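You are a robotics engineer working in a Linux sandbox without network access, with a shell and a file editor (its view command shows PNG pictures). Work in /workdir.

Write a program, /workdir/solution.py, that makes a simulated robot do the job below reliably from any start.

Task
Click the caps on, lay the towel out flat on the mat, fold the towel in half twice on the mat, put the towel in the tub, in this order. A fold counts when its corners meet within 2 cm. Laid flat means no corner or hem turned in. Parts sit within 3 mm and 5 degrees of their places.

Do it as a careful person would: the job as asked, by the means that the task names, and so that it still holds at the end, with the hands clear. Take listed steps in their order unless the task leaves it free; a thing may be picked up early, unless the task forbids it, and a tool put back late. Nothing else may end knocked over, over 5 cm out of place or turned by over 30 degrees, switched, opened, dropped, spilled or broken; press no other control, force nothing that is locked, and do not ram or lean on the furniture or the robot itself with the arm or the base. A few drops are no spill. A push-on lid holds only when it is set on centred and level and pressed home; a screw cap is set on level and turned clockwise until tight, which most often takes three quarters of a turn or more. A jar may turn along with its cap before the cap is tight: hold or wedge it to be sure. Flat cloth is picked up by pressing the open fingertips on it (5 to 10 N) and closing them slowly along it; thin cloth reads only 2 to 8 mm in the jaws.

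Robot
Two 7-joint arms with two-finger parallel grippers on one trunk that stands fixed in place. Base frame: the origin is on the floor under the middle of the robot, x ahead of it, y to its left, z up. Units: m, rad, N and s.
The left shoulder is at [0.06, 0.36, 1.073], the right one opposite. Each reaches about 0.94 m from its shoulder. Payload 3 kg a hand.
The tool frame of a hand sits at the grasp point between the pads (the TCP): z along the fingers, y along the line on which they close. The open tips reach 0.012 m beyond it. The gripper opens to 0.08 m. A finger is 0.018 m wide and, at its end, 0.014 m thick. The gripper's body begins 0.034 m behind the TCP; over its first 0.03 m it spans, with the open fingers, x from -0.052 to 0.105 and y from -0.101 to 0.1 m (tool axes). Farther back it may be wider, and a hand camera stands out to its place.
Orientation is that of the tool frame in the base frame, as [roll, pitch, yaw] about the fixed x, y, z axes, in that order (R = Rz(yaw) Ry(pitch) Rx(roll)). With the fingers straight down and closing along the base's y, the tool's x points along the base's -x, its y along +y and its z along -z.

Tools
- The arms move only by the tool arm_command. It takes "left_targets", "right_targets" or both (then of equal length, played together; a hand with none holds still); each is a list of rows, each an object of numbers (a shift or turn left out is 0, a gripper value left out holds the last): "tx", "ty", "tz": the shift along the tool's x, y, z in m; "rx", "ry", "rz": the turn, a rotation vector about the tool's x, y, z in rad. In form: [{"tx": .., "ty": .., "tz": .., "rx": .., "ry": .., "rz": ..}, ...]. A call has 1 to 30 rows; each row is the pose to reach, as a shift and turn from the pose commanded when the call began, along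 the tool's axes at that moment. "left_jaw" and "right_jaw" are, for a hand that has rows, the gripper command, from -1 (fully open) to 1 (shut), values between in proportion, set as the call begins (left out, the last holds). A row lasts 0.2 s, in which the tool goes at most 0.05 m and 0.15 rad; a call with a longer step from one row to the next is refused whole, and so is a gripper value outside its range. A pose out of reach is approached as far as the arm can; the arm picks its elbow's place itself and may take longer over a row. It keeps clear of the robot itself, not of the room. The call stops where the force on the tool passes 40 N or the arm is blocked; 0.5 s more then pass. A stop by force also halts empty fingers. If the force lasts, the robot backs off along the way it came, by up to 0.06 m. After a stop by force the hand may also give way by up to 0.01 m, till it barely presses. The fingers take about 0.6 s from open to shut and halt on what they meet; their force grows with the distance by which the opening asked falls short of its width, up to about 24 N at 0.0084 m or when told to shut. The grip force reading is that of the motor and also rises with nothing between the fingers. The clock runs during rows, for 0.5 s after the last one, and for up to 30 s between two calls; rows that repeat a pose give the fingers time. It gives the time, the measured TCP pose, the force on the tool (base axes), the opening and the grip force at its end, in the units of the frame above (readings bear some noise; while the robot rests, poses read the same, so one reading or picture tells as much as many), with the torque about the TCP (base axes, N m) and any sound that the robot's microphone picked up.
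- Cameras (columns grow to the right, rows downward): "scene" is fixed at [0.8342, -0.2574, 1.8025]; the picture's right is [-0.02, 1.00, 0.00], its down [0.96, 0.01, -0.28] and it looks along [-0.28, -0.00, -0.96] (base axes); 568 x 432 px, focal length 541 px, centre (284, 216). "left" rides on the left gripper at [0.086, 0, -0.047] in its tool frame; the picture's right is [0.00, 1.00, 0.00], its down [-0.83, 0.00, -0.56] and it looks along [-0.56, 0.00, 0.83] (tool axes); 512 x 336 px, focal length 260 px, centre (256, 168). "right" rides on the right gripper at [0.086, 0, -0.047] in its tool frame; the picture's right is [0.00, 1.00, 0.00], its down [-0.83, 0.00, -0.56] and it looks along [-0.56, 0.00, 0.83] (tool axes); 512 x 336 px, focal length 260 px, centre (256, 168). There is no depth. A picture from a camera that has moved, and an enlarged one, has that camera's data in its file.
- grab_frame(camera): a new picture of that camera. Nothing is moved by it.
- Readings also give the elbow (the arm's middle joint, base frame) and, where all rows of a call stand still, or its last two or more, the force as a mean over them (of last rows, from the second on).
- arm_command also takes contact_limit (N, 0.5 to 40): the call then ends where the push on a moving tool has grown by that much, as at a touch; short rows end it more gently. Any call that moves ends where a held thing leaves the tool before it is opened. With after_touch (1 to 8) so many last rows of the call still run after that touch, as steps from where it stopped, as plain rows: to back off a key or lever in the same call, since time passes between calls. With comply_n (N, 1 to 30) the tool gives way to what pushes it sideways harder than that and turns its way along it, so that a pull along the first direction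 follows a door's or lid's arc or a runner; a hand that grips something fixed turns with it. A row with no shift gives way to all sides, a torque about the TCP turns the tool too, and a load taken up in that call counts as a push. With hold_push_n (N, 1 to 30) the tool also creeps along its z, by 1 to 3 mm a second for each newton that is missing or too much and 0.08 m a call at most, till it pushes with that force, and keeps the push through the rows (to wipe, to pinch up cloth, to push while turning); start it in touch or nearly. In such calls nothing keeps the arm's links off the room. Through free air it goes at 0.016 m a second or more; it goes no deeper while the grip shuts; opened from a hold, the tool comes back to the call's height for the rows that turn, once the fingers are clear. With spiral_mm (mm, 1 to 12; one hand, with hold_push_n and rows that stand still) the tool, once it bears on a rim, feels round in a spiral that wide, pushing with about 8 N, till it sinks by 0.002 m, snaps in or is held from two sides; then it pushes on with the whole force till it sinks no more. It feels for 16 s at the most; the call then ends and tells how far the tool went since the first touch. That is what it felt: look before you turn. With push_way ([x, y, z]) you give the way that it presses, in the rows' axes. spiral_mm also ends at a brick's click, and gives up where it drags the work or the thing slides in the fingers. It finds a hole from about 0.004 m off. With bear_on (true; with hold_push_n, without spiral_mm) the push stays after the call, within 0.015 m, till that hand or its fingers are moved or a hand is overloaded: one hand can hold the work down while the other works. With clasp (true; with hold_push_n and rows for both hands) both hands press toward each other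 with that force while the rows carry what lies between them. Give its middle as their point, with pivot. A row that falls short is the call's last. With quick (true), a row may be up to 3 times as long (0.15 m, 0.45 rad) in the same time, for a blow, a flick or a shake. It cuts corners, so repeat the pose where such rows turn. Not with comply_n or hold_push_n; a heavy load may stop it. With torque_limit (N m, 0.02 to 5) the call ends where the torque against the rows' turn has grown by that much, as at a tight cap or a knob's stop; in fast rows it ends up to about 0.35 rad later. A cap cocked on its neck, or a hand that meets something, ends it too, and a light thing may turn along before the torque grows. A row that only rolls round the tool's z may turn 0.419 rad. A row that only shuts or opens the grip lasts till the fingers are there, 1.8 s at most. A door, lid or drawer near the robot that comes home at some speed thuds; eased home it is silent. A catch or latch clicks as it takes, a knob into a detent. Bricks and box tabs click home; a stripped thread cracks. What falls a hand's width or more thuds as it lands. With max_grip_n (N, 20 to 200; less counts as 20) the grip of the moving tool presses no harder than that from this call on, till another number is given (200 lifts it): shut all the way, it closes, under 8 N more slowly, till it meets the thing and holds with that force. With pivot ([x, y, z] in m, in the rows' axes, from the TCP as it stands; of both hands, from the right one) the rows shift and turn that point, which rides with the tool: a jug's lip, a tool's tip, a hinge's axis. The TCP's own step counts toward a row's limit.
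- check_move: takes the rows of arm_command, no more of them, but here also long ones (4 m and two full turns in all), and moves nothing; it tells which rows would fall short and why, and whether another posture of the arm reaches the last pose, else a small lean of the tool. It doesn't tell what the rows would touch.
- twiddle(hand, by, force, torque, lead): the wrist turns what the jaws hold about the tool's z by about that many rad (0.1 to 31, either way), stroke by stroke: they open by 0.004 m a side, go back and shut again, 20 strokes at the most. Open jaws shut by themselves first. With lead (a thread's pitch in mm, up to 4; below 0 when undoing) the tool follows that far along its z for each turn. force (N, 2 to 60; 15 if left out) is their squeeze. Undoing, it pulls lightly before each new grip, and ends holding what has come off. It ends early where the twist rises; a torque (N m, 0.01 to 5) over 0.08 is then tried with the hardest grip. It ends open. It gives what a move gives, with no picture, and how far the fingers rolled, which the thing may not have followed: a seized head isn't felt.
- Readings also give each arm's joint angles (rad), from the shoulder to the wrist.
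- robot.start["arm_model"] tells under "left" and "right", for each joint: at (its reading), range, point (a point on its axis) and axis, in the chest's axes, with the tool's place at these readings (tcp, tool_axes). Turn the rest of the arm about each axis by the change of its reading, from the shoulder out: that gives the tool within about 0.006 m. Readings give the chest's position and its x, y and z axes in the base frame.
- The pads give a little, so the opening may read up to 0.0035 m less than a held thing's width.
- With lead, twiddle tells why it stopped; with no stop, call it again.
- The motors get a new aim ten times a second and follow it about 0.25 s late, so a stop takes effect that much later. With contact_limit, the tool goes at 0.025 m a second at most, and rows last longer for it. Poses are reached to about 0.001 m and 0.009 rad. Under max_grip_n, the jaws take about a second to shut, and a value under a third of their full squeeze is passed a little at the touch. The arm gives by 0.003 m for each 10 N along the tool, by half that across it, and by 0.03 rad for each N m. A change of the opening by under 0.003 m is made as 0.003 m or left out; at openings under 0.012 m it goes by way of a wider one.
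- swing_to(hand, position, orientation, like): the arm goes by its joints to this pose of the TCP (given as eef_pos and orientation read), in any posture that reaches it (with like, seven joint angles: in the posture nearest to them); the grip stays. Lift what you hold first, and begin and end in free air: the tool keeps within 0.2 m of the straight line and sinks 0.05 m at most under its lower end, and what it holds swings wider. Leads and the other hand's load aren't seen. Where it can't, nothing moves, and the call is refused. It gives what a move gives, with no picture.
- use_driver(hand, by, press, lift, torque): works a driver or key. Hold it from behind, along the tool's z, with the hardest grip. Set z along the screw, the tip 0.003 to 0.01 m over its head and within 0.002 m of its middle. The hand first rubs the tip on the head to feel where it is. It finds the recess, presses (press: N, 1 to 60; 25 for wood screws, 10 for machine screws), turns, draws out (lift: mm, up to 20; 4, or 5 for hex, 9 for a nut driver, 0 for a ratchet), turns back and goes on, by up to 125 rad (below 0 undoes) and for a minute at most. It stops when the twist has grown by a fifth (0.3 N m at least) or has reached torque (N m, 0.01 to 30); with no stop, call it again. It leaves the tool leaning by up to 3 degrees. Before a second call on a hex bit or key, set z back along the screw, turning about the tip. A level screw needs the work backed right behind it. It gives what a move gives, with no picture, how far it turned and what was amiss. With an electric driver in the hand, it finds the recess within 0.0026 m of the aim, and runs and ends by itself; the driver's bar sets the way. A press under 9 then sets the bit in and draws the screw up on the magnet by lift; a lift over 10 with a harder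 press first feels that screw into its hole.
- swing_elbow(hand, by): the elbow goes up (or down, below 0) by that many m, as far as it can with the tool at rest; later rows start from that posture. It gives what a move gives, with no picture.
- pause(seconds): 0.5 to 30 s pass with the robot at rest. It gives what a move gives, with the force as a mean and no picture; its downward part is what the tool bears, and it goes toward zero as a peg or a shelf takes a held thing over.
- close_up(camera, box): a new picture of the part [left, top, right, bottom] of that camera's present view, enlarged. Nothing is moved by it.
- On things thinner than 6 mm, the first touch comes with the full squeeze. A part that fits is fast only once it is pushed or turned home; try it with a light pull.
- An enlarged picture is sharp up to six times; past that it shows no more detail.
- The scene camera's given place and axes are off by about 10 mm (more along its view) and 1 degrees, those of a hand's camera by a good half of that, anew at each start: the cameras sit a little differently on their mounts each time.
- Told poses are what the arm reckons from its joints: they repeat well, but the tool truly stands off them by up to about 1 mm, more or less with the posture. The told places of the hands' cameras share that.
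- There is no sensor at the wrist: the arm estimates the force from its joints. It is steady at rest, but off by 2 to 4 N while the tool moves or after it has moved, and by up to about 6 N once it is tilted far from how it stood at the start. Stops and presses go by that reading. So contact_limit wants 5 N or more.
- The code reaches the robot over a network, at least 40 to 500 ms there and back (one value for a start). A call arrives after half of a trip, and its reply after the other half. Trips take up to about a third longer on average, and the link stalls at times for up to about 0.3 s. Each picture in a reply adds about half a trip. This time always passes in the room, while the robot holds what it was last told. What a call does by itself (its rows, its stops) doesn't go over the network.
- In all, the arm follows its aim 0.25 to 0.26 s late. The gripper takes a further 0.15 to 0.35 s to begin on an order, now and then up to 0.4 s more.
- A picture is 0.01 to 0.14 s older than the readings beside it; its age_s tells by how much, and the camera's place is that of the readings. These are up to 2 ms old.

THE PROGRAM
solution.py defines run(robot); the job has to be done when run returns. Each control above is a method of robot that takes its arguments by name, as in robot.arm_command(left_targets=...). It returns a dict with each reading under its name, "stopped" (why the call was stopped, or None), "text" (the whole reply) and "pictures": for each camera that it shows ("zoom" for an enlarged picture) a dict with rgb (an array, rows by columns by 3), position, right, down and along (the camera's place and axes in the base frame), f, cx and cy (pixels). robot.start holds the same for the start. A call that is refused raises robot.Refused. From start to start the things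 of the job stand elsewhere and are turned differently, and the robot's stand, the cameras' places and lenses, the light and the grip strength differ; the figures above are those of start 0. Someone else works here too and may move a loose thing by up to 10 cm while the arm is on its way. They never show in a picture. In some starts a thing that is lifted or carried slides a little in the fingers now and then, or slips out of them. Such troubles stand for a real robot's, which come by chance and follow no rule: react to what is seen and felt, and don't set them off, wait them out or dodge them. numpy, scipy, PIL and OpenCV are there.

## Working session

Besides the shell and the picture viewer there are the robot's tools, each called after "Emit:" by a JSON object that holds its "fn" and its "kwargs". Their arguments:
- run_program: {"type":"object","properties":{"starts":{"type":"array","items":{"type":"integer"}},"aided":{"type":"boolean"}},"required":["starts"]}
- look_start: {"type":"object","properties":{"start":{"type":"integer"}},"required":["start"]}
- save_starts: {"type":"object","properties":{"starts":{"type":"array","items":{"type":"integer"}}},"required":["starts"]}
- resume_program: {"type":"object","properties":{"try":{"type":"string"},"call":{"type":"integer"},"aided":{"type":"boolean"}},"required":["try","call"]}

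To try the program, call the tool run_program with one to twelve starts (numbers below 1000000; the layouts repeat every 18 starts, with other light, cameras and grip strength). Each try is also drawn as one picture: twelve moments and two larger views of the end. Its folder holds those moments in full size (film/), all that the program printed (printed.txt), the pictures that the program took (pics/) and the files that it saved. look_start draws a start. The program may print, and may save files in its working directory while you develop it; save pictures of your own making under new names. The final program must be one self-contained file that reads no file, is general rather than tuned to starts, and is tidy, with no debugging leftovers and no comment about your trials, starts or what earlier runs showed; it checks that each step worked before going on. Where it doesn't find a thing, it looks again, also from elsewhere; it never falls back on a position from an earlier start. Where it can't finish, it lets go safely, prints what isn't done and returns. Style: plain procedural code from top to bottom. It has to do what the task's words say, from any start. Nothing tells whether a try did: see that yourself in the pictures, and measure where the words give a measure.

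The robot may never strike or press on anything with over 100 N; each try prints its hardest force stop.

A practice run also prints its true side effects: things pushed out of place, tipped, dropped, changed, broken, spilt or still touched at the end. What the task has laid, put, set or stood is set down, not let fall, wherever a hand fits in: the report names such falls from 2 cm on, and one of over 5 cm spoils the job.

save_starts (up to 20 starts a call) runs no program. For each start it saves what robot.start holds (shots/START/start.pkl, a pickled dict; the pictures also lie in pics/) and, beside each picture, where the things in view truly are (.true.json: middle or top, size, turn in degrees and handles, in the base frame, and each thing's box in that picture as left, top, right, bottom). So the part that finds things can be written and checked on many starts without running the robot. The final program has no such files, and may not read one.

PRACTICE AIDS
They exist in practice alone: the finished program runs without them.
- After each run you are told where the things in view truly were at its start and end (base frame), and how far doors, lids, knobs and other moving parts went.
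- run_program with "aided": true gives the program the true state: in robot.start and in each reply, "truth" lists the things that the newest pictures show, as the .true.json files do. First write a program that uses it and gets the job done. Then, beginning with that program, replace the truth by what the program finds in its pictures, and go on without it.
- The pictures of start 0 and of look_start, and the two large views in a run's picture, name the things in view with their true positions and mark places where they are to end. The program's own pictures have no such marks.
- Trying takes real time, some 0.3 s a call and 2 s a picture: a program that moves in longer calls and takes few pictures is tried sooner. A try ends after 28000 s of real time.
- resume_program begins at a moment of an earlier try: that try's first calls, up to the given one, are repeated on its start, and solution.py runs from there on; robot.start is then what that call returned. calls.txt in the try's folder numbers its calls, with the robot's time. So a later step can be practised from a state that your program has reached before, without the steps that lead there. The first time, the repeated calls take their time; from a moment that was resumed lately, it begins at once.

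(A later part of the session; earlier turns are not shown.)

```bash
cd /workdir && cat src/c_cloth.py
```

```text
# ---------------------------------------------------------------- seeing the towel and the tub

CELL = 0.001
TUB_RIM = 0.79
TUB = np.array([[-0.1, 0.1, -0.1, -0.094, TUB_RIM], [-0.1, 0.1, 0.094, 0.1, TUB_RIM],
                [-0.1, -0.094, -0.1, 0.1, TUB_RIM], [0.094, 0.1, -0.1, 0.1, TUB_RIM]])


def red(view):
    """Where a picture shows the red of the towel."""
    r, g, b = channels(view)
    return (r - g > 0.28 * r + 4) & (g - b < 0.3 * (r - b) + 4)


def unhidden(view):
    """The pixels of a picture taken just now that no arm hides."""
    free = np.ones(view.rgb.shape[:2], np.uint8)
    for side in SIDES:
        centres, radii = arm_balls(side, joints_of(side)[None], opening(side))
        own = slice(-6, None) if side == view.camera else slice(None)
        for centre, radius in zip(centres[0, own], radii[own]):
            depth = (centre - view.eye) @ view.axes[:, 2]
            if depth > radius + 0.01:
                size = view.f * (radius * 1.3 + (0.003 if side == view.camera else 0.012)) / depth
                cv2.circle(free, np.int32(project(view, centre)), int(size), 0, -1)
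    return free


def bench_map(view, mask, z=MAT_TOP + 0.002):
    """A mask laid onto the bench: 1 where it holds, -1 where it does not, 0 where the bench is not seen."""
    plane = from_above(view, np.float32(mask * 2.0 - 1) * unhidden(view), W.mat + [-0.3, -0.3], (0.62, 0.86), z, CELL)
    return np.sign(plane)


def towel_in(maps):
    """The towel's outline (anticlockwise) in maps of the bench, and whether all of it was seen."""
    cloth = np.uint8((np.max(maps, 0) > 0) & (np.min(maps, 0) >= 0))
    cloth[515:, :220] = 0       # the filter bell is red as well
    found = contours_of(cv2.morphologyEx(cloth, cv2.MORPH_OPEN, np.ones((3, 3))), 3000)
    if not found:
        return None, False
    unseen = cv2.dilate(np.uint8(~np.any(maps, 0)), np.ones((7, 7)))
    ring = np.vstack([found[0], found[0][:1]])[:, ::-1] * CELL
    way = np.r_[0, np.cumsum(np.linalg.norm(np.diff(ring, axis=0), axis=1))]
    ring = np.stack([np.interp(np.arange(0, way[-1], CELL), way, column) for column in ring.T], 1)
    if cv2.contourArea(np.float32(ring), True) < 0:
        ring = ring[::-1]
    return W.mat + [-0.3, -0.3] + ring, not unseen[found[0][:, 1], found[0][:, 0]].any()


def corners_of(outline):
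    """The points of an outline, each with its way inward and how much it is like a flat corner (0 to 1)."""
    count = len(outline)
    ahead, behind = (np.roll(outline, way * 22, 0) - outline for way in (-1, 1))
    angles = np.arctan2(ahead[:, 0] * behind[:, 1] - ahead[:, 1] * behind[:, 0], (ahead * behind).sum(1)) % (2 * np.pi)
    corners = []
    for i in np.argsort(angles)[:np.sum(angles < 2.72)]:
        if all(abs(wrap(i - corner.index, count)) > 24 for corner in corners):
            (p, a, first), (q, b, second) = (line_through(outline[(i + way * np.arange(8, 45)) % count]) for way in (1, -1))
            blunt = np.hypot((outline[i] - p) @ left_of(a), (outline[i] - q) @ left_of(b))
            flaws = np.array([a @ b / 0.2, max(first, second) / 0.0028, blunt / 0.007])
            square = np.exp(-flaws @ flaws)
            inward = unit(a + b) if square > 0.2 else unit(ahead[i] + behind[i])
            corners.append(SimpleNamespace(index=i, xy=outline[i], inward=inward, angle=angles[i], square=square))
    return corners


def line_through(points):
    """The middle and the direction of a run of points, and how far they stray from that line."""
    middle = points.mean(0)
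    along = np.linalg.svd(points - middle, full_matrices=False)[2][0]
    return middle, along * np.sign(along @ (points[-1] - points[0])), abs((points - middle) @ left_of(along)).max()


def frame_of(outline):
    """The four points where the straight sides of a roughly oblong outline would meet, anticlockwise."""
    box = cv2.boxPoints(cv2.minAreaRect(np.float32(outline))).astype(float)
    box = box[np.argsort([heading(point - box.mean(0)) for point in box])]
    for reach in (0.02, 0.005):
        lines = []
        for a, b in zip(box, np.roll(box, -1, 0)):
            part = (outline - a) @ (b - a) / ((b - a) @ (b - a))
            near = (abs(part - 0.5) < 0.36) & (abs((outline - a) @ left_of(unit(b - a))) < reach)
            lines.append(line_through(outline[near] if near.sum() > 20 else np.array([a, b]))[:2])
        box = np.array([p + a * ((q - p) @ left_of(b)) / (a @ left_of(b)) for (p, a), (q, b) in zip(lines[-1:] + lines, lines)])
    return box


def area_of(outline):
    return cv2.contourArea(np.float32(outline))


def towel_view(side):
    """A new picture of a hand's camera, and its map of the towel."""
    view = look(side)
    W.view = view
    return bench_map(view, red(view))


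def see_towel():
    """Look at the towel from two places or more, beginning where it was left; returns its outline."""
    maps = []
    for turn in range(8):
        held = holds_cloth("left")
        side = "left" if W.towel[1] > W.mat[1] + 0.25 and not held else "right"
        aim = np.clip(W.towel + [0.02, 0.08 * (-1) ** turn], W.mat - [0.2, 0.15], W.mat + [0.15, 0.03 if held else 0.36])
        park(OTHER[side])
        travel(side, looking(side, aim, 0.0, 0.40 + 0.02 * (turn // 2), 0.3), 0.08)
        maps.append(towel_view(side))
        outline, whole = towel_in(maps)
        if outline is None:
            W.towel, maps = W.mat + [(0.1, 0.35), (0.0, 0.0), (-0.1, 0.3)][turn % 3], []
            continue
        W.towel = (outline.min(0) + outline.max(0)) / 2
        if held or len(maps) > (1 if whole else 3):
            return outline
    raise Unfinished("the towel was not found")


def tub_in(view):
    """The tub's middle and turn, from the outline that its rim and its base make in a picture, or None."""
    r, g, b = channels(view)
    for pixels in contours_of((b - r > 0.25 * b + 4) & (b - g > 0.12 * b), 2000):
        levels = np.stack([on_plane(view, pixels[::3], z) for z in (TUB_RIM, TABLE)])

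        def misfit(x):
            return abs((levels - x[:2]) @ np.array([toward(x[2]), left_of(toward(x[2]))]).T).max(2).min(0) - 0.1

        middle, _, degrees = cv2.minAreaRect(np.float32(levels[0]))
        fit = least_squares(misfit, [*middle, np.radians(degrees)], loss="cauchy", f_scale=0.003)
        if np.mean(abs(fit.fun) < 0.005) > 0.6:
            return fit.x[:2], wrap(fit.x[2], np.pi / 2)
    return None


def see_tub():
    """Look for the tub, first from where the left hand parks; returns how far it has moved."""
    for aim in (None, (-0.1, 0.35), (0.1, 0.35), (-0.1, 0.15)):
        if aim:
            travel("left", looking("left", W.mat + aim, -np.pi / 2, 0.45, 0.5))
        else:
            park("left")
        tub = tub_in(look("left"))
        if tub:
            before, W.things["tub"] = W.things.get("tub", tub)[0], (*tub, TUB)
            say('tub', tub[0] - W.mat, tub[1], [np.array(t['centre'][:2]) - W.mat for t in thing('tub') if 'centre' in t])
            park("left")
            return np.linalg.norm(tub[0] - before)
    raise Unfinished("the tub was not found")


# ---------------------------------------------------------------- handling cloth

TOWEL_SIDE = 0.29
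TOUCH = MAT_TOP + TIP + 0.0015  # height of the TCP with the fingertips on one layer of cloth
BITE = 0.017                    # how far from a corner's tip the fingers take it


def middle_yaw(side, xy):
    """The turn of the hand at a place that leaves the wrist as far to go either way."""
    return heading(xy - SHOULDER[side][:2]) + 0.78 * INWARD[side]


def in_yaw_range(side, xy, yaw):
    """The same turn of the hand, as the angle that the wrist can make at a place."""
    return middle_yaw(side, xy) + wrap(yaw - middle_yaw(side, xy))


def holding_pose(side, xy, z, yaw, lean=(0.0, 0.0)):
    """A pose for a hand with cloth in it, turned and leaned as the arm needs to get there."""
    yaw = np.clip(yaw, middle_yaw(side, xy) - 2.45, middle_yaw(side, xy) + 2.45)
    return within_reach(side, pose_at(xy, z, yaw, lean))


def low_poses(side, xy, closing, turns, gap, shifts=((0.0, 0.0),)):
    """Poses with the fingertips on the cloth that close about along a direction and have room to shift, the best first."""
    poses, costs = [], []
    for turn, half, lean in itertools.product(turns, (0.5, -0.5), (0.0, 0.1, -0.1, 0.2, -0.2, 0.4, -0.4, 0.6, -0.6, -0.8)):
        yaw = in_yaw_range(side, xy, heading(closing) + turn + half * np.pi)
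        poses.append(pose_at(xy - 0.004 * lean * toward(yaw), TOUCH + 0.005 * abs(lean), yaw, lean * toward(yaw)))
        costs.append(0.012 * abs(turn) + 0.008 * abs(lean) + 0.001 * abs(yaw - middle_yaw(side, xy)))
    space = np.min([room(side, poses + pose_at(shift, 0), gap) for shift in shifts], 0)
    best = []
    for i in np.argsort(costs - np.minimum(space, 0.006)):
        if space[i] > 0.001 and all(abs(poses[i][3] - pose[3]) > 0.1 for pose in best):
            best.append(poses[i])
    return best


def grips_at(side, corner, bite=BITE):
    """Ways to pinch a corner, the best first: a sharp one across its tip, any from its tip inward."""
    xy, grips = corner.xy + bite * corner.inward, []
    if corner.angle < 1.95:
        gap = min(0.08, 2 * (bite + 0.009) * np.tan(max(corner.angle, 1.4) / 2) + 0.01)
        grips += [SimpleNamespace(pose=pose, gap=gap, across=True, corner=corner)
                  for pose in low_poses(side, xy, left_of(corner.inward), (0.0, 0.2, -0.2, 0.4, -0.4), gap)]
    if not grips or corner.square < 0.2:
        grips += [SimpleNamespace(pose=pose, gap=2 * bite + 0.012, across=False, corner=corner)
                  for pose in low_poses(side, xy, corner.inward, (0.0, 0.35, -0.35, 0.7, -0.7), 2 * bite + 0.012)]
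    return grips


def hem_grips(side, xy, along):
    """Ways to pinch up a ridge across a hem, the best first."""
    return [SimpleNamespace(pose=pose, gap=0.056, corner=None) for pose in low_poses(side, xy, along, (0.0,), 0.056)]


def touch_down(poses, force):
    """Lower the fingertips until they bear on what lies at poses ({side: pose}), and press with about that force."""
    for side, pose in poses.items():
        for limit in (5, 8):
            move({side: raised(pose, -0.008)}, step=0.003, contact_limit=limit)
            if pose_of(side)[2] < pose[2] + 0.0025:
                break
    move({side: raised(pose_of(side), -0.0003 * force) for side in poses})


def bear_down(poses, depth=0.0015):
    """Lower the fingertips a little below poses ({side: pose}); the arm's give makes the force."""
    move({side: raised(pose, 0.006) for side, pose in poses.items()}, step=0.01)
    move({side: raised(pose, -depth) for side, pose in poses.items()}, step=0.004)


def set_jaws(sides, gap, rows=2, **options):
    """Bring the fingers to an opening; a stop by force halts them, so they are told again."""
    for _ in range(3):
        if not stand(sides, rows, gap, **options)["stopped"]:
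            break


def pinch_ridges(grips):
    """With the hands above their grips ({side: grip}), pinch up the flat cloth; tells whether all of them hold it."""
    for depth in (0.0015, 0.003, 0.0045):
        empty = {side: grip for side, grip in grips.items() if not holds_cloth(side)}
        if empty:
            move({side: raised(grip.pose, 0.02) for side, grip in empty.items()}, gaps={side: grip.gap for side, grip in empty.items()}, rest=2)
            bear_down({side: grip.pose for side, grip in empty.items()}, depth)
            set_jaws(empty, 0.0, max_grip_n=20)
            for side in empty: show('ridge %.1f' % (1000 * depth), side)
    return all(map(holds_cloth, grips))


def pinch(side, grip, tuck=0.0):
    """Press the open fingertips down at a corner or a hem and close them; tells whether they hold cloth."""
    corner = grip.corner
    travel(side, grip.pose, grip.gap, 0.86, tuck, 0.05)
    if corner is None:
        return pinch_ridges({side: grip})
    for deeper in (0.0, 0.004, 0.008):
        outline, _ = towel_in([towel_view(side)])
        if outline is None or np.linalg.norm(outline - corner.xy, axis=1).min() > 0.03:
            return False
        shifts = [seen.xy - corner.xy for seen in corners_of(outline) if seen.inward @ corner.inward > 0.7]
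        shift = min([shift for shift in shifts if np.linalg.norm(shift) < 0.025] or [np.zeros(2)], key=np.linalg.norm)
        aims = grip.pose + np.outer([1.0, 0.6, 0.3, 0.0], [*(shift + deeper * corner.inward), 0, 0, 0, 0])
        aim = aims[np.argmax(room(side, aims, grip.gap, tuck=tuck) > -0.002)]
        move({side: raised(aim, 0.012)}, gaps={side: grip.gap + 2.5 * deeper})
        if grip.across and deeper < 0.008:
            touch_down({side: aim}, 0)
            set_jaws([side], 0.0, 3, max_grip_n=20)
        else:
            touch_down({side: aim}, 6)
            stand([side], 3, 0.0, hold_push_n=7, push_way=(-measured(side)[1][2]).tolist(), max_grip_n=20)
        show('pinch %s %s %d lean%.1f' % ('X' if grip.across else 'R', (shift * 1000).round(), deeper * 1000, np.linalg.norm(aim[4:])), side)
        if opening(side) > 0.004:
            stand([side], 3, 0.0)
        if holds_cloth(side):
            grip.pose = aim
            move({side: raised(aim, 0.006)})
            return True
        move({side: raised(grip.pose, 0.05)}, gaps={side: grip.gap})
    return False


def let_go(*sides):
    set_jaws(sides, 0.04)
    move({side: raised(pose_of(side), 0.04) for side in sides}, step=0.03)


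def plan_hands(options, styles, ways_of):
    """One of each hand's grips, the right elbow's tuck and the first style for which the arms have room, or None."""
    choices, resting = [], {side: joints_of(side) for side in SIDES}
    ranks = sorted(itertools.product(*(range(len(grips)) for grips in options.values())), key=sum)
    for choice, tuck in itertools.product(ranks, (0.0, 0.12)):
        grips = {side: options[side][i] for side, i in zip(options, choice)}
        starts = {side: posture(side, grip.pose, tuck * (side == "right"))[0][0] for side, grip in grips.items()}
        if room_between({**resting, **starts})[0] > 0.005:
            choices.append((grips, tuck, starts))
        if len(choices) == 8:
            break
    for style in styles:
        for grips, tuck, starts in choices:
            if way_room(ways_of(grips, style), starts) > 0.001:
                return grips, tuck, style
    return None


def go_above(poses, gap, tuck):
    """Take the hands to just above their poses ({side: pose}), the left one first."""
    park("right" if "left" in poses else "left")
    for side, pose in sorted(poses.items()):
        travel(side, pose, gap, 0.85, tuck * (side == "right"), 0.035)


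def stroke(paths, along):
    """Draw the shut fingertips along paths ({side: rows of x, y and the height over one layer}); tells whether they could."""
    def ways_of(grips, _=None):
        return {side: np.pad(paths[side] - [*paths[side][0, :2], 0], ((0, 0), (0, 3))) + grip.pose for side, grip in grips.items()}

    turns = (0.0, 0.4, -0.4, 0.8, -0.8, 1.2, -1.2, 1.57)
    options = {side: [SimpleNamespace(pose=pose) for pose in low_poses(side, path[0, :2], along, turns, 0.03, path[[0, -1], :2] - path[0, :2])]
               for side, path in paths.items()}
    plan = plan_hands(options, [None], ways_of)
    if plan is None:
        say('NO STROKE', [len(o) for o in options.values()])
        return False
    ways = ways_of(plan[0])
    go_above({side: way[0] for side, way in ways.items()}, 0.0, plan[1])
    bear_down({side: way[0] for side, way in ways.items()}, 0.0)
    move({side: way[1:] for side, way in ways.items()}, step=0.004)
    say('stroke', *['%s y%.1f l%.1f F%s' % (side[0], way[0][3], np.linalg.norm(way[0][4:]), np.round(W.now[side + '_contact_force'])) for side, way in ways.items()])
    move({side: raised(pose_of(side), 0.05) for side in ways})
    return True


def carry(ways, **options):
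    """Move hands that hold the towel; if that fails, put down what they still hold. Tells whether it worked."""
    stopped = move(ways, **options)
    if not stopped and all(map(holds_cloth, ways)):
        return True
    say('CARRY FAILED', stopped)
    for z in (None, 0.79):
        move({side: within_reach(side, pose_at(W.mat + [-0.05, 0.03 - 0.11 * INWARD[side]], z or max(pose_of(side)[2], 0.86),
                                               pose_of(side)[3])) for side in ways})
    let_go(*ways)
    return False


def laying(first, last, length):
    """Points (xy, z, part of the way) on which a hand draws cloth that hangs by a length out on the bench."""
    return [(first + gone * (last - first), TOUCH + 0.008 + left * length, 1 - left)
            for gone, left in ((0.0, 1.0), (0.38, 0.7), (0.64, 0.35), (0.88, 0.05), (1.0, 0.0))]


# ---------------------------------------------------------------- spreading the towel

def lane():
    """How far to the left of the mat's middle the towel lies clear of the manifold and within the left hand's reach."""
    middle, yaw, _ = W.things["manifold"]
    edge = middle[1] + 0.075 * abs(np.sin(yaw)) + 0.02 * abs(np.cos(yaw))
    beyond = np.linalg.norm(W.mat + [0.13, 0.145] - SHOULDER["left"][:2]) - 0.85
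    return float(np.clip(max(edge + 0.008 + TOWEL_SIDE / 2 - W.mat[1], beyond), 0.0, 0.033))


def one_hand_way(side, grip, first, last):
    """From a grip up till the towel hangs over `first` (to the fifth pose), and down onto the bench toward `last`."""
    pose, turn = grip.pose, wrap(heading(last - first) - heading(-grip.corner.inward))
    yaw = in_yaw_range(side, last, pose[3] + turn)
    steps = [(pose[:2] + 0.03 * unit(W.towel - pose[:2]), 0.82, pose[3]), (W.towel, 1.0, (pose[3] + yaw) / 2),
             (W.towel, 1.16, yaw), (first, 1.16, yaw)] + [(xy, z, yaw) for xy, z, _ in laying(first, last, 0.38)]
    return [pose] + [holding_pose(side, *step) for step in steps]


def hang_by_one(corners):
    """Hang the towel from the first corner that can be had and draw it out; the left hand keeps its hold."""
    lines = W.mat + [((-0.14, -0.09), (0.12, 0.27)), ((-0.12, -0.02), (0.13, 0.33)), ((-0.02, -0.03), (0.12, 0.38)),
                     ((0.12, 0.28), (-0.14, -0.07))]
    for corner, side in itertools.product(corners, SIDES):
        park(OTHER[side])
        grips = sorted(grips_at(side, corner)[:6], key=lambda grip: np.cos(grip.pose[3] - heading(corner.inward)) < 0)
        for line, grip in itertools.product(lines, grips):
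            way = one_hand_way(side, grip, *line)
            if way_room({side: way}, {side: posture(side, grip.pose)[0][0]}) > 0.001:
                snap('one', W.view, None, [corner.xy])
                if pinch(side, grip) and carry({side: way[1:5]}, rest=3) and carry({side: way[5:]}, step=0.035):
                    W.towel = line.mean(0)
                    if side == "right" or line[1, 1] < line[0, 1]:
                        let_go(side)
                return
    raise Unfinished("no part of the towel is within reach")


def two_hand_ways(grips, style, span=None):
    """From two grips up till the towel hangs between the hands (to the fifth pose), and down onto the mat."""
    left, right = (grips[side].pose[:2] for side in SIDES)
    angle, middle, ways = wrap(heading(left - right) - np.pi / 2), (left + right) / 2, {}
    first, last = (W.mat + [x, style.y] for x in style.x)
    top, span = TOUCH + style.length + 0.04, span or np.linalg.norm(left - right) + style.slack
    for side, grip in grips.items():
        out, squared = -INWARD[side], grip.pose[3] - angle
        hanging = squared + wrap(np.pi / 2 - squared, np.pi)
        steps = [(middle, 0.81, 0.0, 0), *((middle + part * (W.mat + [0.0, style.y] - middle), z, part, 1)
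                                           for part, z in ((0.33, 0.95), (0.67, top), (1.0, top + 0.01)))]
        steps = [(xy + out * (np.linalg.norm(left - right) / 2 - style.slack) * toward(np.pi / 2 + angle * (1 - part)), z,
                  grip.pose[3] + part * (hanging - grip.pose[3]), (0, -out * style.lean * leaning))
                 for xy, z, part, leaning in steps]
        steps += [(xy + [0, out * span / 2], z, hanging + part * style.back * (squared - hanging),
                   (0, -out * style.lean * (1 - part)))
                  for xy, z, part in [(first, top, 0.0)] + laying(first, last, style.length)]
        ways[side] = [grip.pose] + [holding_pose(side, *step) for step in steps]
    return ways


def doubling_styles():
    """Ways to draw the towel onto the mat when it hangs doubled."""
    return [SimpleNamespace(x=x, y=y, lean=lean, back=0, length=0.2, slack=0.0)
            for x, y in (((-0.1, 0.14), 0.08), ((-0.12, 0.11), 0.07), ((-0.12, 0.12), 0.1), ((-0.12, 0.11), 0.05))
            for lean in (0.0, 0.45)]


def hem_styles(trails_near):
    """Ways to draw the towel onto the mat when it hangs by a hem; with the same face up, the tips lie as they did."""
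    away, back = [(-0.2, 0.12), (-0.17, 0.125)], [(0.18, -0.145), (0.16, -0.15), (0.13, -0.165)]
    return [SimpleNamespace(x=x, y=lane(), lean=lean, back=1 if (x in away) == trails_near else -1, length=0.265, slack=0.01)
            for x in (away + back if trails_near else back + away) for lean in (0.0, 0.45)]


def apart(poses):
    return np.linalg.norm(poses["left"][:3] - poses["right"][:3])


def stretch():
    """Draw the hands apart until the hem between them is taut."""
    for limit in (5, 6, 7):
        here = {side: pose_of(side) for side in SIDES}
        if apart(here) < 0.273:
            more = (0.3 - apart(here)) * unit(here["left"][:2] - here["right"][:2])
            move({side: here[side] - [*(INWARD[side] * more / 2), 0, 0, 0, 0] for side in SIDES}, step=0.004, contact_limit=limit)


def hem_pairs(outline, corners):
    """Pairs of corners (for the left and the right hand) at the ends of a hem, the best first."""
    pairs = []
    for a, b in itertools.product([held_corner(outline)] if holds_cloth("left") else corners, corners):
        span, angle = np.linalg.norm(a.xy - b.xy), abs(wrap(heading(a.xy - b.xy) - np.pi / 2))
        off = (outline - b.xy) @ left_of(unit(a.xy - b.xy))
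        bulge, blunt = min(off.max(), -off.min()), max(a.angle, 1.7) + max(b.angle, 1.7) - 3.4
        if 0.24 < span < 0.315 and bulge < 0.03 and blunt < 0.9 and angle < 2.0:
            merit = a.square + b.square - 12 * abs(span - 0.285) - 30 * bulge - blunt - 0.4 * angle
            pairs.append(SimpleNamespace(left=a, right=b, merit=merit, trails_near=off.mean() > 0))
    return sorted(pairs, key=lambda pair: -pair.merit)


def held_corner(outline):
    held = pose_of("left")[:2]
    inward = unit(outline.mean(0) - held)
    return SimpleNamespace(xy=held - BITE * inward, inward=inward, angle=1.0, square=0.5)


def beside_corner(outline, corner):
    """Grips for the right hand on the hems beside a corner: hung from there, the two layers do not end alike."""
    grips = []
    for way in (1, -1):
        middle, along, stray = line_through(outline[(corner.index + way * np.arange(10, 100)) % len(outline)])
        if stray < 0.005:
            grips += hem_grips("right", middle + 0.02 * along + 0.02 * way * left_of(along), along)
    return grips


def hang_by_two(options, styles, taut):
    """Hang the towel from one of each hand's grips and draw it down onto the mat; tells whether the hands could try."""
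    if holds_cloth("left"):
        options["left"] = [SimpleNamespace(pose=pose_of("left"))]
    plan = plan_hands(options, styles, two_hand_ways)
    say('pair', [len(o) for o in options.values()], plan and ([g.pose[3] for g in plan[0].values()], plan[1:]))
    if plan is None:
        return False
    grips, tuck, style = plan
    snap('two', W.view, None, [g.pose[:2] for g in grips.values()])
    park("right")
    if not ((holds_cloth("left") or pinch("left", grips["left"])) and pinch("right", grips["right"], tuck)):
        return True
    W.towel = W.mat + [0.0, style.y]
    if not carry({side: way[1:5] for side, way in two_hand_ways(grips, style).items()}):
        return True
    if taut:
        stretch()
    span, options = apart({side: pose_of(side) for side in SIDES}) - W.ease, []
    say('hang %.3f' % span)
    for style in [style] + styles:
        ways = {side: [pose_of(side)] + way[5:] for side, way in two_hand_ways(grips, style, span).items()}
        options.append((min(way_room(ways, {side: joints_of(side) for side in SIDES}), 0.001), ways))
        if options[-1][0] == 0.001:
            break
    space, ways = max(options, key=lambda option: option[0])
    if space < 0.001 or len(options) > 1: say('lay', space, style)
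    if carry({side: way[1] for side, way in ways.items()}, rest=3) and carry({side: way[2:] for side, way in ways.items()}, step=0.03):
        let_go(*(SIDES if taut else ["right"]))
    return True


def hang_by_hem(pair):
    options = {"left": [] if holds_cloth("left") else grips_at("left", pair.left), "right": grips_at("right", pair.right)}
    return hang_by_two(options, hem_styles(pair.trails_near), True)


def named(frame):
    """The corners of an oblong, as {side: (near, far)}."""
    near_right, far_right, far_left, near_left = np.roll(frame, -np.argmin(frame.sum(1)), 0)
    return {"left": np.array([near_left, far_left]), "right": np.array([near_right, far_right])}


def draw_apart(outline, left, right):
    """Stroke out to the two corners of a diagonal, press them flat and draw them apart until it is taut."""
    line, paths = unit(left - right), {}
    slack = max(np.sqrt(2) * TOWEL_SIDE - np.linalg.norm(left - right), 0.0) / 2
    shift = np.clip((W.mat + [-0.015, lane()] - (left + right) / 2) @ line, -slack, slack) * line
    for inside in (W.inside, 0.05):
        for side, corner, out in (("left", left, line), ("right", right, -line)):
            press = outline[np.argmin(np.linalg.norm(outline - corner - 0.03 * out, axis=1))] - inside * out
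            paths[side] = np.array([[*(press - 0.03 * out), 0.008], [*press, 0.004], [*press, -0.002],
                                    [*(press + shift + (slack + W.extra) * out), -0.002]])
        if stroke(paths, line):
            return True
    return False


def spread_towel():
    """Lay the towel out flat on the mat; returns its corners."""
    last, drawn = None, []
    for _ in range(W.rounds):
        outline = see_towel()
        corners, cover, ends = corners_of(outline), area_of(outline) / TOWEL_SIDE ** 2, named(frame_of(outline))
        frame = np.stack([ends[side] for side in SIDES])
        sides = np.concatenate([np.linalg.norm(np.diff(frame, axis=axis), axis=-1).ravel() for axis in (0, 1)])
        diagonals = np.linalg.norm(frame[0] - frame[1, ::-1], axis=1)
        off, lacking = abs(sides - TOWEL_SIDE - 0.003).max(), np.linalg.norm(outline - frame[:, :, None], axis=-1).min(-1)
        say('SEEN %.3f' % cover, (sides * 1000).round(), (diagonals * 1000).round(), (lacking.ravel() * 1000).round(), brief(corners) if cover < 0.8 else ''); own()
        if cover > 0.82 and off < 0.05 and lacking.max() < 0.03 and abs(frame - W.mat).max() < 0.195:
            snap('flat', W.view, outline, frame.reshape(-1, 2))
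            if len(set(drawn)) == 2 and cover > 0.975 and off < 0.011 and lacking.max() < 0.008:
                return ends
            k = 1 - drawn[-1] if drawn else int(np.argmin(diagonals))
            if len(drawn) < 5 and draw_apart(outline, frame[0, k], frame[1, 1 - k]):
                drawn.append(k); say('drawn', k)
                continue
        drawn = []
        tail = max(corners, key=lambda corner: np.linalg.norm(corner.xy - pose_of("left")[:2]))
        kite = np.linalg.norm(tail.xy - pose_of("left")[:2]) > 0.35 and tail.square > 0.1
        if (last == "aslant" or cover > 0.62) and any(map(hang_by_hem, hem_pairs(outline, corners)[:3])):
            last = last if holds_cloth("left") else "hem"
        elif not holds_cloth("left"):
            start = W.mat + [0.12, 0.3] if last in ("one", "tips") else W.towel
            hang_by_one(sorted(corners, key=lambda corner: 0.2 * abs(corner.angle - 1.57) - corner.square - 4 * np.linalg.norm(corner.xy - start)))
            last = "one"
        elif kite and hang_by_two({"right": beside_corner(outline, tail)}, doubling_styles(), False):
            last = "aslant"
        else:
            snap('letgo', W.view, outline)
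            if last == "one" and hang_by_two({"right": grips_at("right", tail)}, doubling_styles(), False):
                last = "tips"
            let_go("left")
    outline = see_towel(); snap('last', W.view, outline); own('last')
    raise Unfinished("the towel does not lie flat")
```

```bash
cd /workdir && cat src/d_fold.py && cat dev/e4.py dev/e5.py
```

```text
# ---------------------------------------------------------------- folding

FOLDED = 0.143                  # the width of the doubled towel when its hems meet
SCOOP = 0.05                    # the opening with which the fingers gather both layers at an end
PRESSED = -0.0005               # the height of a stroke that takes the upper of two layers along


def see_folded(aim):
    """The outline of the folded towel, seen from straight above a point."""
    park("left")
    poses = np.array([looking("right", aim, yaw, 0.32, 0.05) for yaw in (np.pi, 0.0)])
    travel("right", poses[np.argmax(room("right", poses, 0.08) > 0.02)], 0.08)
    outline, whole = towel_in([towel_view("right")])
    return outline if whole else see_towel()


def first_fold_ways(grips, last):
    """From grips on both side hems up till the halves hang together (to the fourth pose), and down away from the robot."""
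    left, right = (grips[side].pose[:2] for side in SIDES)
    middle, half, angle = (left + right) / 2, np.linalg.norm(left - right) / 2, wrap(heading(left - right) - np.pi / 2)
    first = W.mat + last - [W.drag, 0.0]
    steps = [(middle, TOUCH + 0.06, 0), (middle, TOUCH + 0.13, 0), (first, TOUCH + 0.165, 1)]
    steps += [(xy, z, 1) for xy, z, _ in laying(first, W.mat + last, 0.145)]
    return {side: [grip.pose] + [holding_pose(side, xy - INWARD[side] * half * toward(np.pi / 2 + angle * (1 - part)),
                                              z + grip.pose[2] - TOUCH, grip.pose[3] - part * angle, (1 - part) * grip.pose[4:])
                                 for xy, z, part in steps]
            for side, grip in grips.items()}


def first_fold(ends):
    """Lift the towel by the middles of its side hems and lay it down doubled, with the upper half a little short."""
    options = {side: hem_grips(side, (near + far) / 2 - W.bias * along + 0.02 * INWARD[side] * left_of(along), along)
               for side, (near, far) in ends.items() for along in [unit(far - near)]}
    plan = plan_hands(options, strip_places(), first_fold_ways)
    say('fold plan', [len(o) for o in options.values()], plan and ([g.pose[3:] for g in plan[0].values()], plan[1:]))
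    if plan is None:
        return False
    grips, tuck, last = plan
    ways, W.towel = first_fold_ways(grips, last), W.mat + last - [0.065, 0.0]
    go_above({side: grip.pose for side, grip in grips.items()}, grips["left"].gap, tuck)
    if not pinch_ridges(grips):
        let_go(*SIDES)
        return False
    if not (carry({side: way[1:4] for side, way in ways.items()}, step=0.025, rest=2)
            and carry({side: way[4:] for side, way in ways.items()}, step=0.02)):
        return False
    set_jaws(SIDES, 0.03, max_grip_n=200)
    move({side: pose_of(side) + [[0, 0, 0.001, 0, 0, 0], [0.035, 0, -0.001, 0, 0, 0], [0.035, 0, 0.06, 0, 0, 0]] for side in SIDES}, step=0.015)
    return True


def strip_places():
    """Places for the first fold, from the mat's middle, that lie clear of the manifold and leave room for the second one."""
    middle, yaw, boxes = W.things["manifold"]
    turn = Rotation.from_rotvec([0, 0, yaw]).as_matrix()
    for spare, turned, y, x in itertools.product((0.007, 0.002), (False, True), (0.0, 0.016, 0.033), (0.1, 0.06, 0.02, 0.13, -0.02, 0.15)):
        edge = np.linspace([x - W.drag, y - 0.145, TABLE], [x + 0.02, y - 0.145, TABLE], 20) + [*(W.mat - middle), 0]
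        ends = W.mat + [[x - 0.065, y - 0.145], [x - 0.065, y + 0.145]]
        if box_gap(edge @ turn, np.zeros(20), boxes) > 0.004 and second_fold_plan(*ends[::-1 if turned else 1], spare):
            yield x, y


def see_strip():
    """The far corners of the doubled towel ({side: xy}), how much wider than it should be it is there, and its ends."""
    outline = see_folded(W.towel - [0.03, 0.0])
    ends = {side: end[::-1] for side, end in named(frame_of(outline)).items()}
    sideways = unit(ends["left"][0] - ends["right"][0])
    ahead = left_of(sideways)
    tips = {side: outline[np.argmax(outline @ (ahead - 0.6 * INWARD[side] * sideways))] for side in SIDES}
    wider = {side: (tips[side] - ends[side][0]) @ ahead - FOLDED for side in SIDES}
    snap('strip', W.view, outline, tips.values()); say('strip', [t - W.mat for t in tips.values()], list(wider.values())); meet('strip')
    return SimpleNamespace(tips=tips, wider=wider, ends=ends, ahead=ahead, sideways=sideways, area=area_of(outline))


def slide_upper(strip, shifts):
    """Press on the upper layer of the doubled towel near both ends and slide it ({side: by})."""
    paths = {}
    for side, shift in shifts.items():
        middle = strip.ends[side][0] + 0.075 * strip.ahead + 0.025 * INWARD[side] * strip.sideways
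        paths[side] = np.array([[*(middle - shift / 2), PRESSED], [*(middle + shift / 2), PRESSED]])
    return stroke(paths, strip.ahead)


def match_hems():
    """Slide the upper half till its corners show beyond the lower ones, and back onto them; returns the strip or None."""
    lower = see_strip()
    for _ in range(3):
        if not 0.45 < lower.area / TOWEL_SIDE ** 2 < 0.68:
            return None
        strip, shifts = lower, {side: 2 * max(lower.wider[side], 0.0) + 0.014 for side in SIDES}
        for _ in range(3):
            if max(shifts.values()) > 0 and slide_upper(strip, {side: shifts[side] * lower.ahead for side in SIDES}):
                strip = see_strip()
                shifts = {side: 0.015 * ((strip.tips[side] - lower.tips[side]) @ lower.ahead < 0.005) for side in SIDES}
        slide_upper(strip, {side: lower.tips[side] - strip.tips[side] for side in SIDES})
        strip = see_strip()
        if max(strip.wider.values()) < 0.006:
            return strip
        slide_upper(strip, {side: -(2 * max(strip.wider[side], 0.0) + 0.01) * strip.ahead for side in SIDES})
        lower = see_strip()
    return None


def second_fold_plan(start, end, spare=0.001):
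    """The way (and the elbow's tuck) on which the right hand gathers one end of the strip and turns it onto the other."""
    along = unit(end - start)
    held, goal = start + (SCOOP - 0.006) * along, end - (SCOOP - 0.006 - W.beyond) * along
    for last, tuck, half in itertools.product((W.tilt, 0.05), (0.0, 0.12), (-0.5, 0.5)):
        yaw = in_yaw_range("right", start, heading(along) + half * np.pi)
        way = [pose_at(held - SCOOP / 2 * along, TOUCH + 0.0012, yaw, 0.05 * along), pose_at(held, TOUCH + 0.0012, yaw, 0.05 * along)]
        way += [pose_at(held + part * (goal - held), TOUCH + z, yaw, -tilt * along)
                for part, z, tilt in ((0.05, 0.05, 0.0), (0.23, 0.1, 0.3), (0.49, 0.115, 0.5), (0.77, 0.085, 0.5),
                                      (0.95, 0.04, min(0.45, last + 0.2)), (1.0, 0.012, last))]
        joints = posture("right", way[0], tuck)[0]
        if clearance("right", joints, SCOOP)[0] > spare and way_room({"right": way}, {"right": joints[0]}) > spare:
            return SimpleNamespace(way=way, tuck=tuck, along=along)
    return None


def second_fold(strip):
    """Gather both layers at one end of the strip and turn them over onto the other; returns the side that they went to."""
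    middles = {side: strip.ends[side].mean(0) for side in SIDES}
    for side in SIDES:
        plan = second_fold_plan(middles[OTHER[side]], middles[side])
        if plan:
            break
    else:
        return None
    go_above({"right": plan.way[0]}, SCOOP, plan.tuck)
    bear_down({"right": plan.way[0]}, 0.003); show('scoop down', 'right')
    for left in (2 / 3, 1 / 3, 0.0):
        move({"right": pose_of("right") + [*(SCOOP / 6 * plan.along), 0, 0, 0, 0]}, step=0.002, gaps={"right": left * SCOOP}, max_grip_n=200)
    set_jaws(["right"], 0.0, max_grip_n=20); show('scooped', 'right'); peek('scoop', 'right', middles[OTHER[side]], 0.09); meet('scoop')
    if not (carry({"right": plan.way[2:-1]}, step=0.02, rest=1) and carry({"right": plan.way[-1]}, step=0.01)):
        return None
    peek('landed', 'right', W.towel, 0.3); meet('landed')
    set_jaws(["right"], 0.04, max_grip_n=200)
    move({"right": pose_of("right") + [*(0.01 * plan.along), 0.05, 0, 0, 0]})
    W.towel = (3 * middles[side] + middles[OTHER[side]]) / 4
    return side


# ---------------------------------------------------------------- into the tub

def tub_way(pose, inward, turns):
    """From a grip on the corners up and over the tub (to the fifth pose), and down along one of its diagonals."""
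    middle, yaw, _ = W.things["tub"]
    turn = wrap(yaw + np.pi / 4 - heading(inward), np.pi / 2) + turns * np.pi / 2
    trailing = toward(heading(inward) + turn)
    steps = [(pose[:2] + ahead * inward, z, pose[3], part * pose[4:]) for ahead, z, part in ((0.01, 0.8, 1), (0.06, 0.9, 0.5), (0.08, 1.0, 0))]
    steps += [(middle + ahead * trailing, z, pose[3] + turn) for ahead, z in ((0.03, 1.0), (0.03, 0.92), (0.0, 0.87), (-0.05, 0.81), (-0.072, 0.768))]
    return [pose] + [holding_pose("right", *step) for step in steps]


def put_in_tub(corner):
    """Take the folded towel by its four corners and lay it into the tub; tells whether the hand did so."""
    see_tub()
    options = {"right": [grip for grip in grips_at("right", corner, 0.028) if grip.across]}
    plan = plan_hands(options, (0, 1, -1), lambda grips, turns: {"right": tub_way(grips["right"].pose, corner.inward, turns)})
    say('tub plan', len(options['right']), plan and (plan[0]['right'].pose[3:], plan[1:]))
    if plan is None:
        return False
    grip, tuck, turns = plan[0]["right"], *plan[1:]
    if not pinch("right", grip, tuck):
        return False
    peek('stack', 'right', corner.xy, 0.08); meet('stack')
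    if not carry({"right": tub_way(grip.pose, corner.inward, turns)[1:5]}, step=0.02):
        return False
    if see_tub() > 0.01 and not carry({"right": tub_way(grip.pose, corner.inward, turns)[4]}, step=0.02):
        return False
    meet('hung')
    if not carry({"right": tub_way(grip.pose, corner.inward, turns)[5:]}, step=0.015):
        return False
    set_jaws(["right"], 0.03, max_grip_n=200)
    move({"right": raised(pose_of("right"), 0.09)}, step=0.02)
    W.towel = W.things["tub"][0]
    return True
def pair_at(c, ahead, sep, z, lean=0.3):
    yaw = heading(ahead)
    return {'left': pose_at(c - sep / 2 * ahead, TOUCH + z + 0.007 * lean, yaw, lean * ahead), 'right': pose_at(c + sep / 2 * ahead, TOUCH + z + 0.007 * lean, yaw + np.pi, -lean * ahead)}
def pair_way(steps):
    P = [pair_at(*s) for s in steps]
    return {side: [p[side] for p in P] for side in SIDES}
def both(tag, xy):
    peek(tag, 'left', xy, 0.2); meet(tag)
def job():
    v = variant(); slide, inset = ((0.012, 0.002), (0.0, 0.0056))[v]
    W.towel = W.mat + [-0.08, 0.035]
    strip = see_strip()
    if slide: slide_upper(strip, {side: -slide * strip.ahead for side in SIDES}); strip = see_strip()
    along, ahead = strip.sideways, -strip.ahead
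    outline, _ = towel_in([towel_view('right')])
    mid = np.mean([strip.ends[s] for s in SIDES], (0, 1))
    near = outline[abs((outline - mid) @ along) < 0.04]; d = (near - mid) @ ahead
    hem, crease = np.median(d[d < 0]), np.median(d[d > 0]); say('hem', mid + hem * ahead - W.mat, 'width', crease - hem)
    a, b = hem + inset, crease - 0.009
    c, sep = mid + (a + b) / 2 * ahead, b - a
    P = pair_at(c, ahead, sep, 0)
    grips = {side: SimpleNamespace(pose=P[side], gap=0.056, corner=None) for side in SIDES}
    go_above(P, 0.056, 0.0); both('above', c)
    move({side: raised(P[side], 0.005) for side in SIDES}, step=0.01); peek('near', 'left', P['left'][:2], 0.04)
    bear_down(P, 0.0015); peek('down', 'left', P['left'][:2], 0.04); meet('down'); show('down', 'left'); show('down', 'right')
    set_jaws(SIDES, 0.0, max_grip_n=20); peek('shut', 'left', P['left'][:2], 0.04); meet('shut'); show('shut', 'left'); show('shut', 'right')
    move(pair_way([(c, ahead, sep, 0.06)]), step=0.02); both('up60', c)
    first, last = c - 0.06 * along, c + 0.12 * along
    move(pair_way([(c, ahead, sep, 0.13), (first, ahead, sep, 0.165)]), step=0.025, rest=2); both('hung', c)
    move(pair_way([(xy, ahead, sep, z - TOUCH) for xy, z, _ in laying(first, last, 0.145)]), step=0.02); both('laid', c)
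    set_jaws(SIDES, 0.03, max_grip_n=200)
    move({side: pose_of(side) + [[0, 0, 0.001, 0, 0, 0], [0, 0.035, 0.001, 0, 0, 0], [0, 0.035, 0.06, 0, 0, 0]] for side in SIDES}, step=0.015)
    move({'right': pose_of('right') + [0.03, -0.05, 0.1, 0, 0, 0]})
    W.towel = last - 0.05 * along; park('left')
    slant('slant', W.towel); meet('FOLD2'); top_view('top', W.towel)
def run(robot):
    resume_begin(robot, '049_start10'); guarded(job)
LEAN = 0.3
def pair(middle, angle, span, z, tilt=(0.0, 0.0)):
    poses = {}
    for side in SIDES:
        inward = INWARD[side] * toward(angle); xy = middle - inward * span / 2
        poses[side] = within_reach(side, pose_at(xy, z + 0.002, in_yaw_range(side, xy, heading(inward)), LEAN * inward + tilt))
    return poses
def ways(steps):
    P = [pair(*s) for s in steps]
    return {side: [p[side] for p in P] for side in SIDES}
def both(tag, xy, side='left'):
    peek(tag, side, xy, 0.2); meet(tag)
def hem_look(tag, xy):
    v = peek(tag, 'left', xy, 0.04); pickle.dump(v, open('%s%d.pkl' % (tag, NPIC[0]), 'wb')); meet(tag)
def job():
    W.towel = W.mat + [-0.08, 0.035]
    outline, _ = towel_in([towel_view('right')]); ends = named(frame_of(outline))
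    along = unit(ends['left'].mean(0) - ends['right'].mean(0)); ahead = -left_of(along); angle = heading(along) + np.pi / 2
    mid = np.mean([ends[s] for s in SIDES], (0, 1))
    near = outline[abs((outline - mid) @ along) < 0.04]; d = (near - mid) @ ahead
    hem, crease = np.median(d[d < 0]), np.median(d[d > 0]); say('hem', mid + hem * ahead - W.mat, 'width', crease - hem)
    P = pair(mid + (hem + crease - 0.007) / 2 * ahead, angle, crease - hem - 0.011, TOUCH)
    go_above({'left': P['left']}, 0.056, 0.0); hem_look('hem', P['left'][:2])
    at = P['left'] + [*(0.04 * ahead), 0, 0, 0, 0]
    move({'left': raised(at, 0.02)}); bear_down({'left': at}, 0.0005); show('push', 'left')
    move({'left': pose_of('left') + [*(0.012 * ahead), 0, 0, 0, 0]}, step=0.003); move({'left': [raised(pose_of('left'), 0.03), raised(P['left'], 0.035)]})
    hem_look('hem', P['left'][:2])
    outline, _ = towel_in([towel_view('left')]); near = outline[abs((outline - mid) @ along) < 0.015]; d = (near - mid) @ ahead; say('left sees', np.median(d[d < 0]) - hem, np.median(d[d > 0]) - crease)
    a, b = hem + 0.002, crease - 0.004
    c, sep = mid + (a + b) / 2 * ahead, b - a
    P = pair(c, angle, sep, TOUCH)
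    travel('right', P['right'], 0.056, 0.85, 0.0, 0.035)
    bear_down(P, 0.0015); peek('down', 'left', P['left'][:2], 0.04)
    set_jaws(SIDES, 0.0, max_grip_n=20); show('shut', 'left'); show('shut', 'right')
    last = c + (0.10 - (c - W.mat)[1]) * along; first = last - 0.17 * along
    move(ways([(c, angle, sep, TOUCH + 0.06), (c, angle, sep, TOUCH + 0.13), (first, angle, sep, TOUCH + 0.165)]), step=0.025, rest=2); both('hung', c)
    move(ways([(xy, angle, sep, z) for xy, z, _ in laying(first, last, 0.145)]), step=0.02)
    set_jaws(SIDES, 0.04, max_grip_n=200)
    move({side: pose_of(side) + [[*(0.015 * along), 0.003, 0, 0, 0], [*(0.015 * along), 0.06, 0, 0, 0]] for side in SIDES}, step=0.015)
    both('FOLD2', c); both('right', c, 'right')
    outline, _ = towel_in([towel_view('left')]); o2, _ = towel_in([towel_view('right')])
    edge = np.percentile((outline - c) @ along, 93); say('edge', c + edge * along - W.mat, np.percentile((o2 - c) @ along, 93) - edge)
    S = 0.05; m = c + (edge - S / 2 + 0.006) * along; sp = sep - 0.014; tilt = -0.08 * along
    P = pair(m, angle, sp, TOUCH + 0.002, tilt)
    move({side: raised(P[side], 0.03) for side in SIDES}, gaps={side: S for side in SIDES}, rest=2)
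    bear_down(P, 0.003); show('down', 'left'); show('down', 'right'); peek('down2', 'left', P['left'][:2], 0.06)
    for left in (2 / 3, 1 / 3, 0.0):
        move({side: pose_of(side) - [*(S / 6 * along), 0, 0, 0, 0] for side in SIDES}, step=0.002, gaps={side: left * S for side in SIDES}, max_grip_n=200)
    set_jaws(SIDES, 0.0, max_grip_n=20); show('scooped', 'left'); show('scooped', 'right'); both('scooped', c)
    m = m - S / 2 * along; tub = W.things['tub'][0]; end = np.pi / 2; out = np.array([1.0, 0])
    first, last = tub - 0.07 * out, tub + 0.052 * out
    up = [(m - 0.01 * along, angle, sp, TOUCH + 0.04), (m - 0.05 * along, angle, sp, TOUCH + 0.12), (m - 0.05 * along, angle, sp, TOUCH + 0.19), ((m + tub) / 2, (angle + end) / 2, sp, TOUCH + 0.19), (tub - 0.05 * out, end, sp, TOUCH + 0.19)]
    down = [(first, end, sp, TOUCH + 0.14)] + [(xy, end, sp, z + 0.012) for xy, z, _ in laying(first, last, 0.1)]
    w = ways(up + down); say('room', way_room({s: [pose_of(s)] + w[s] for s in SIDES}, {s: joints_of(s) for s in SIDES}))
    move(ways(up), step=0.025, rest=2); both('over', tub)
    move(ways(down), step=0.015); peek('in', 'left', tub, 0.2); meet('in')
    set_jaws(SIDES, 0.03, max_grip_n=200); move({side: raised(pose_of(side), 0.09) for side in SIDES}, step=0.02)
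    park('right'); travel('left', looking('left', tub, -np.pi / 2, 0.3, 0.3), 0.08); peek('tub', 'left', tub, 0.12); meet('TUB')
def run(robot):
    resume_begin(robot, '049_start10'); guarded(job)
```

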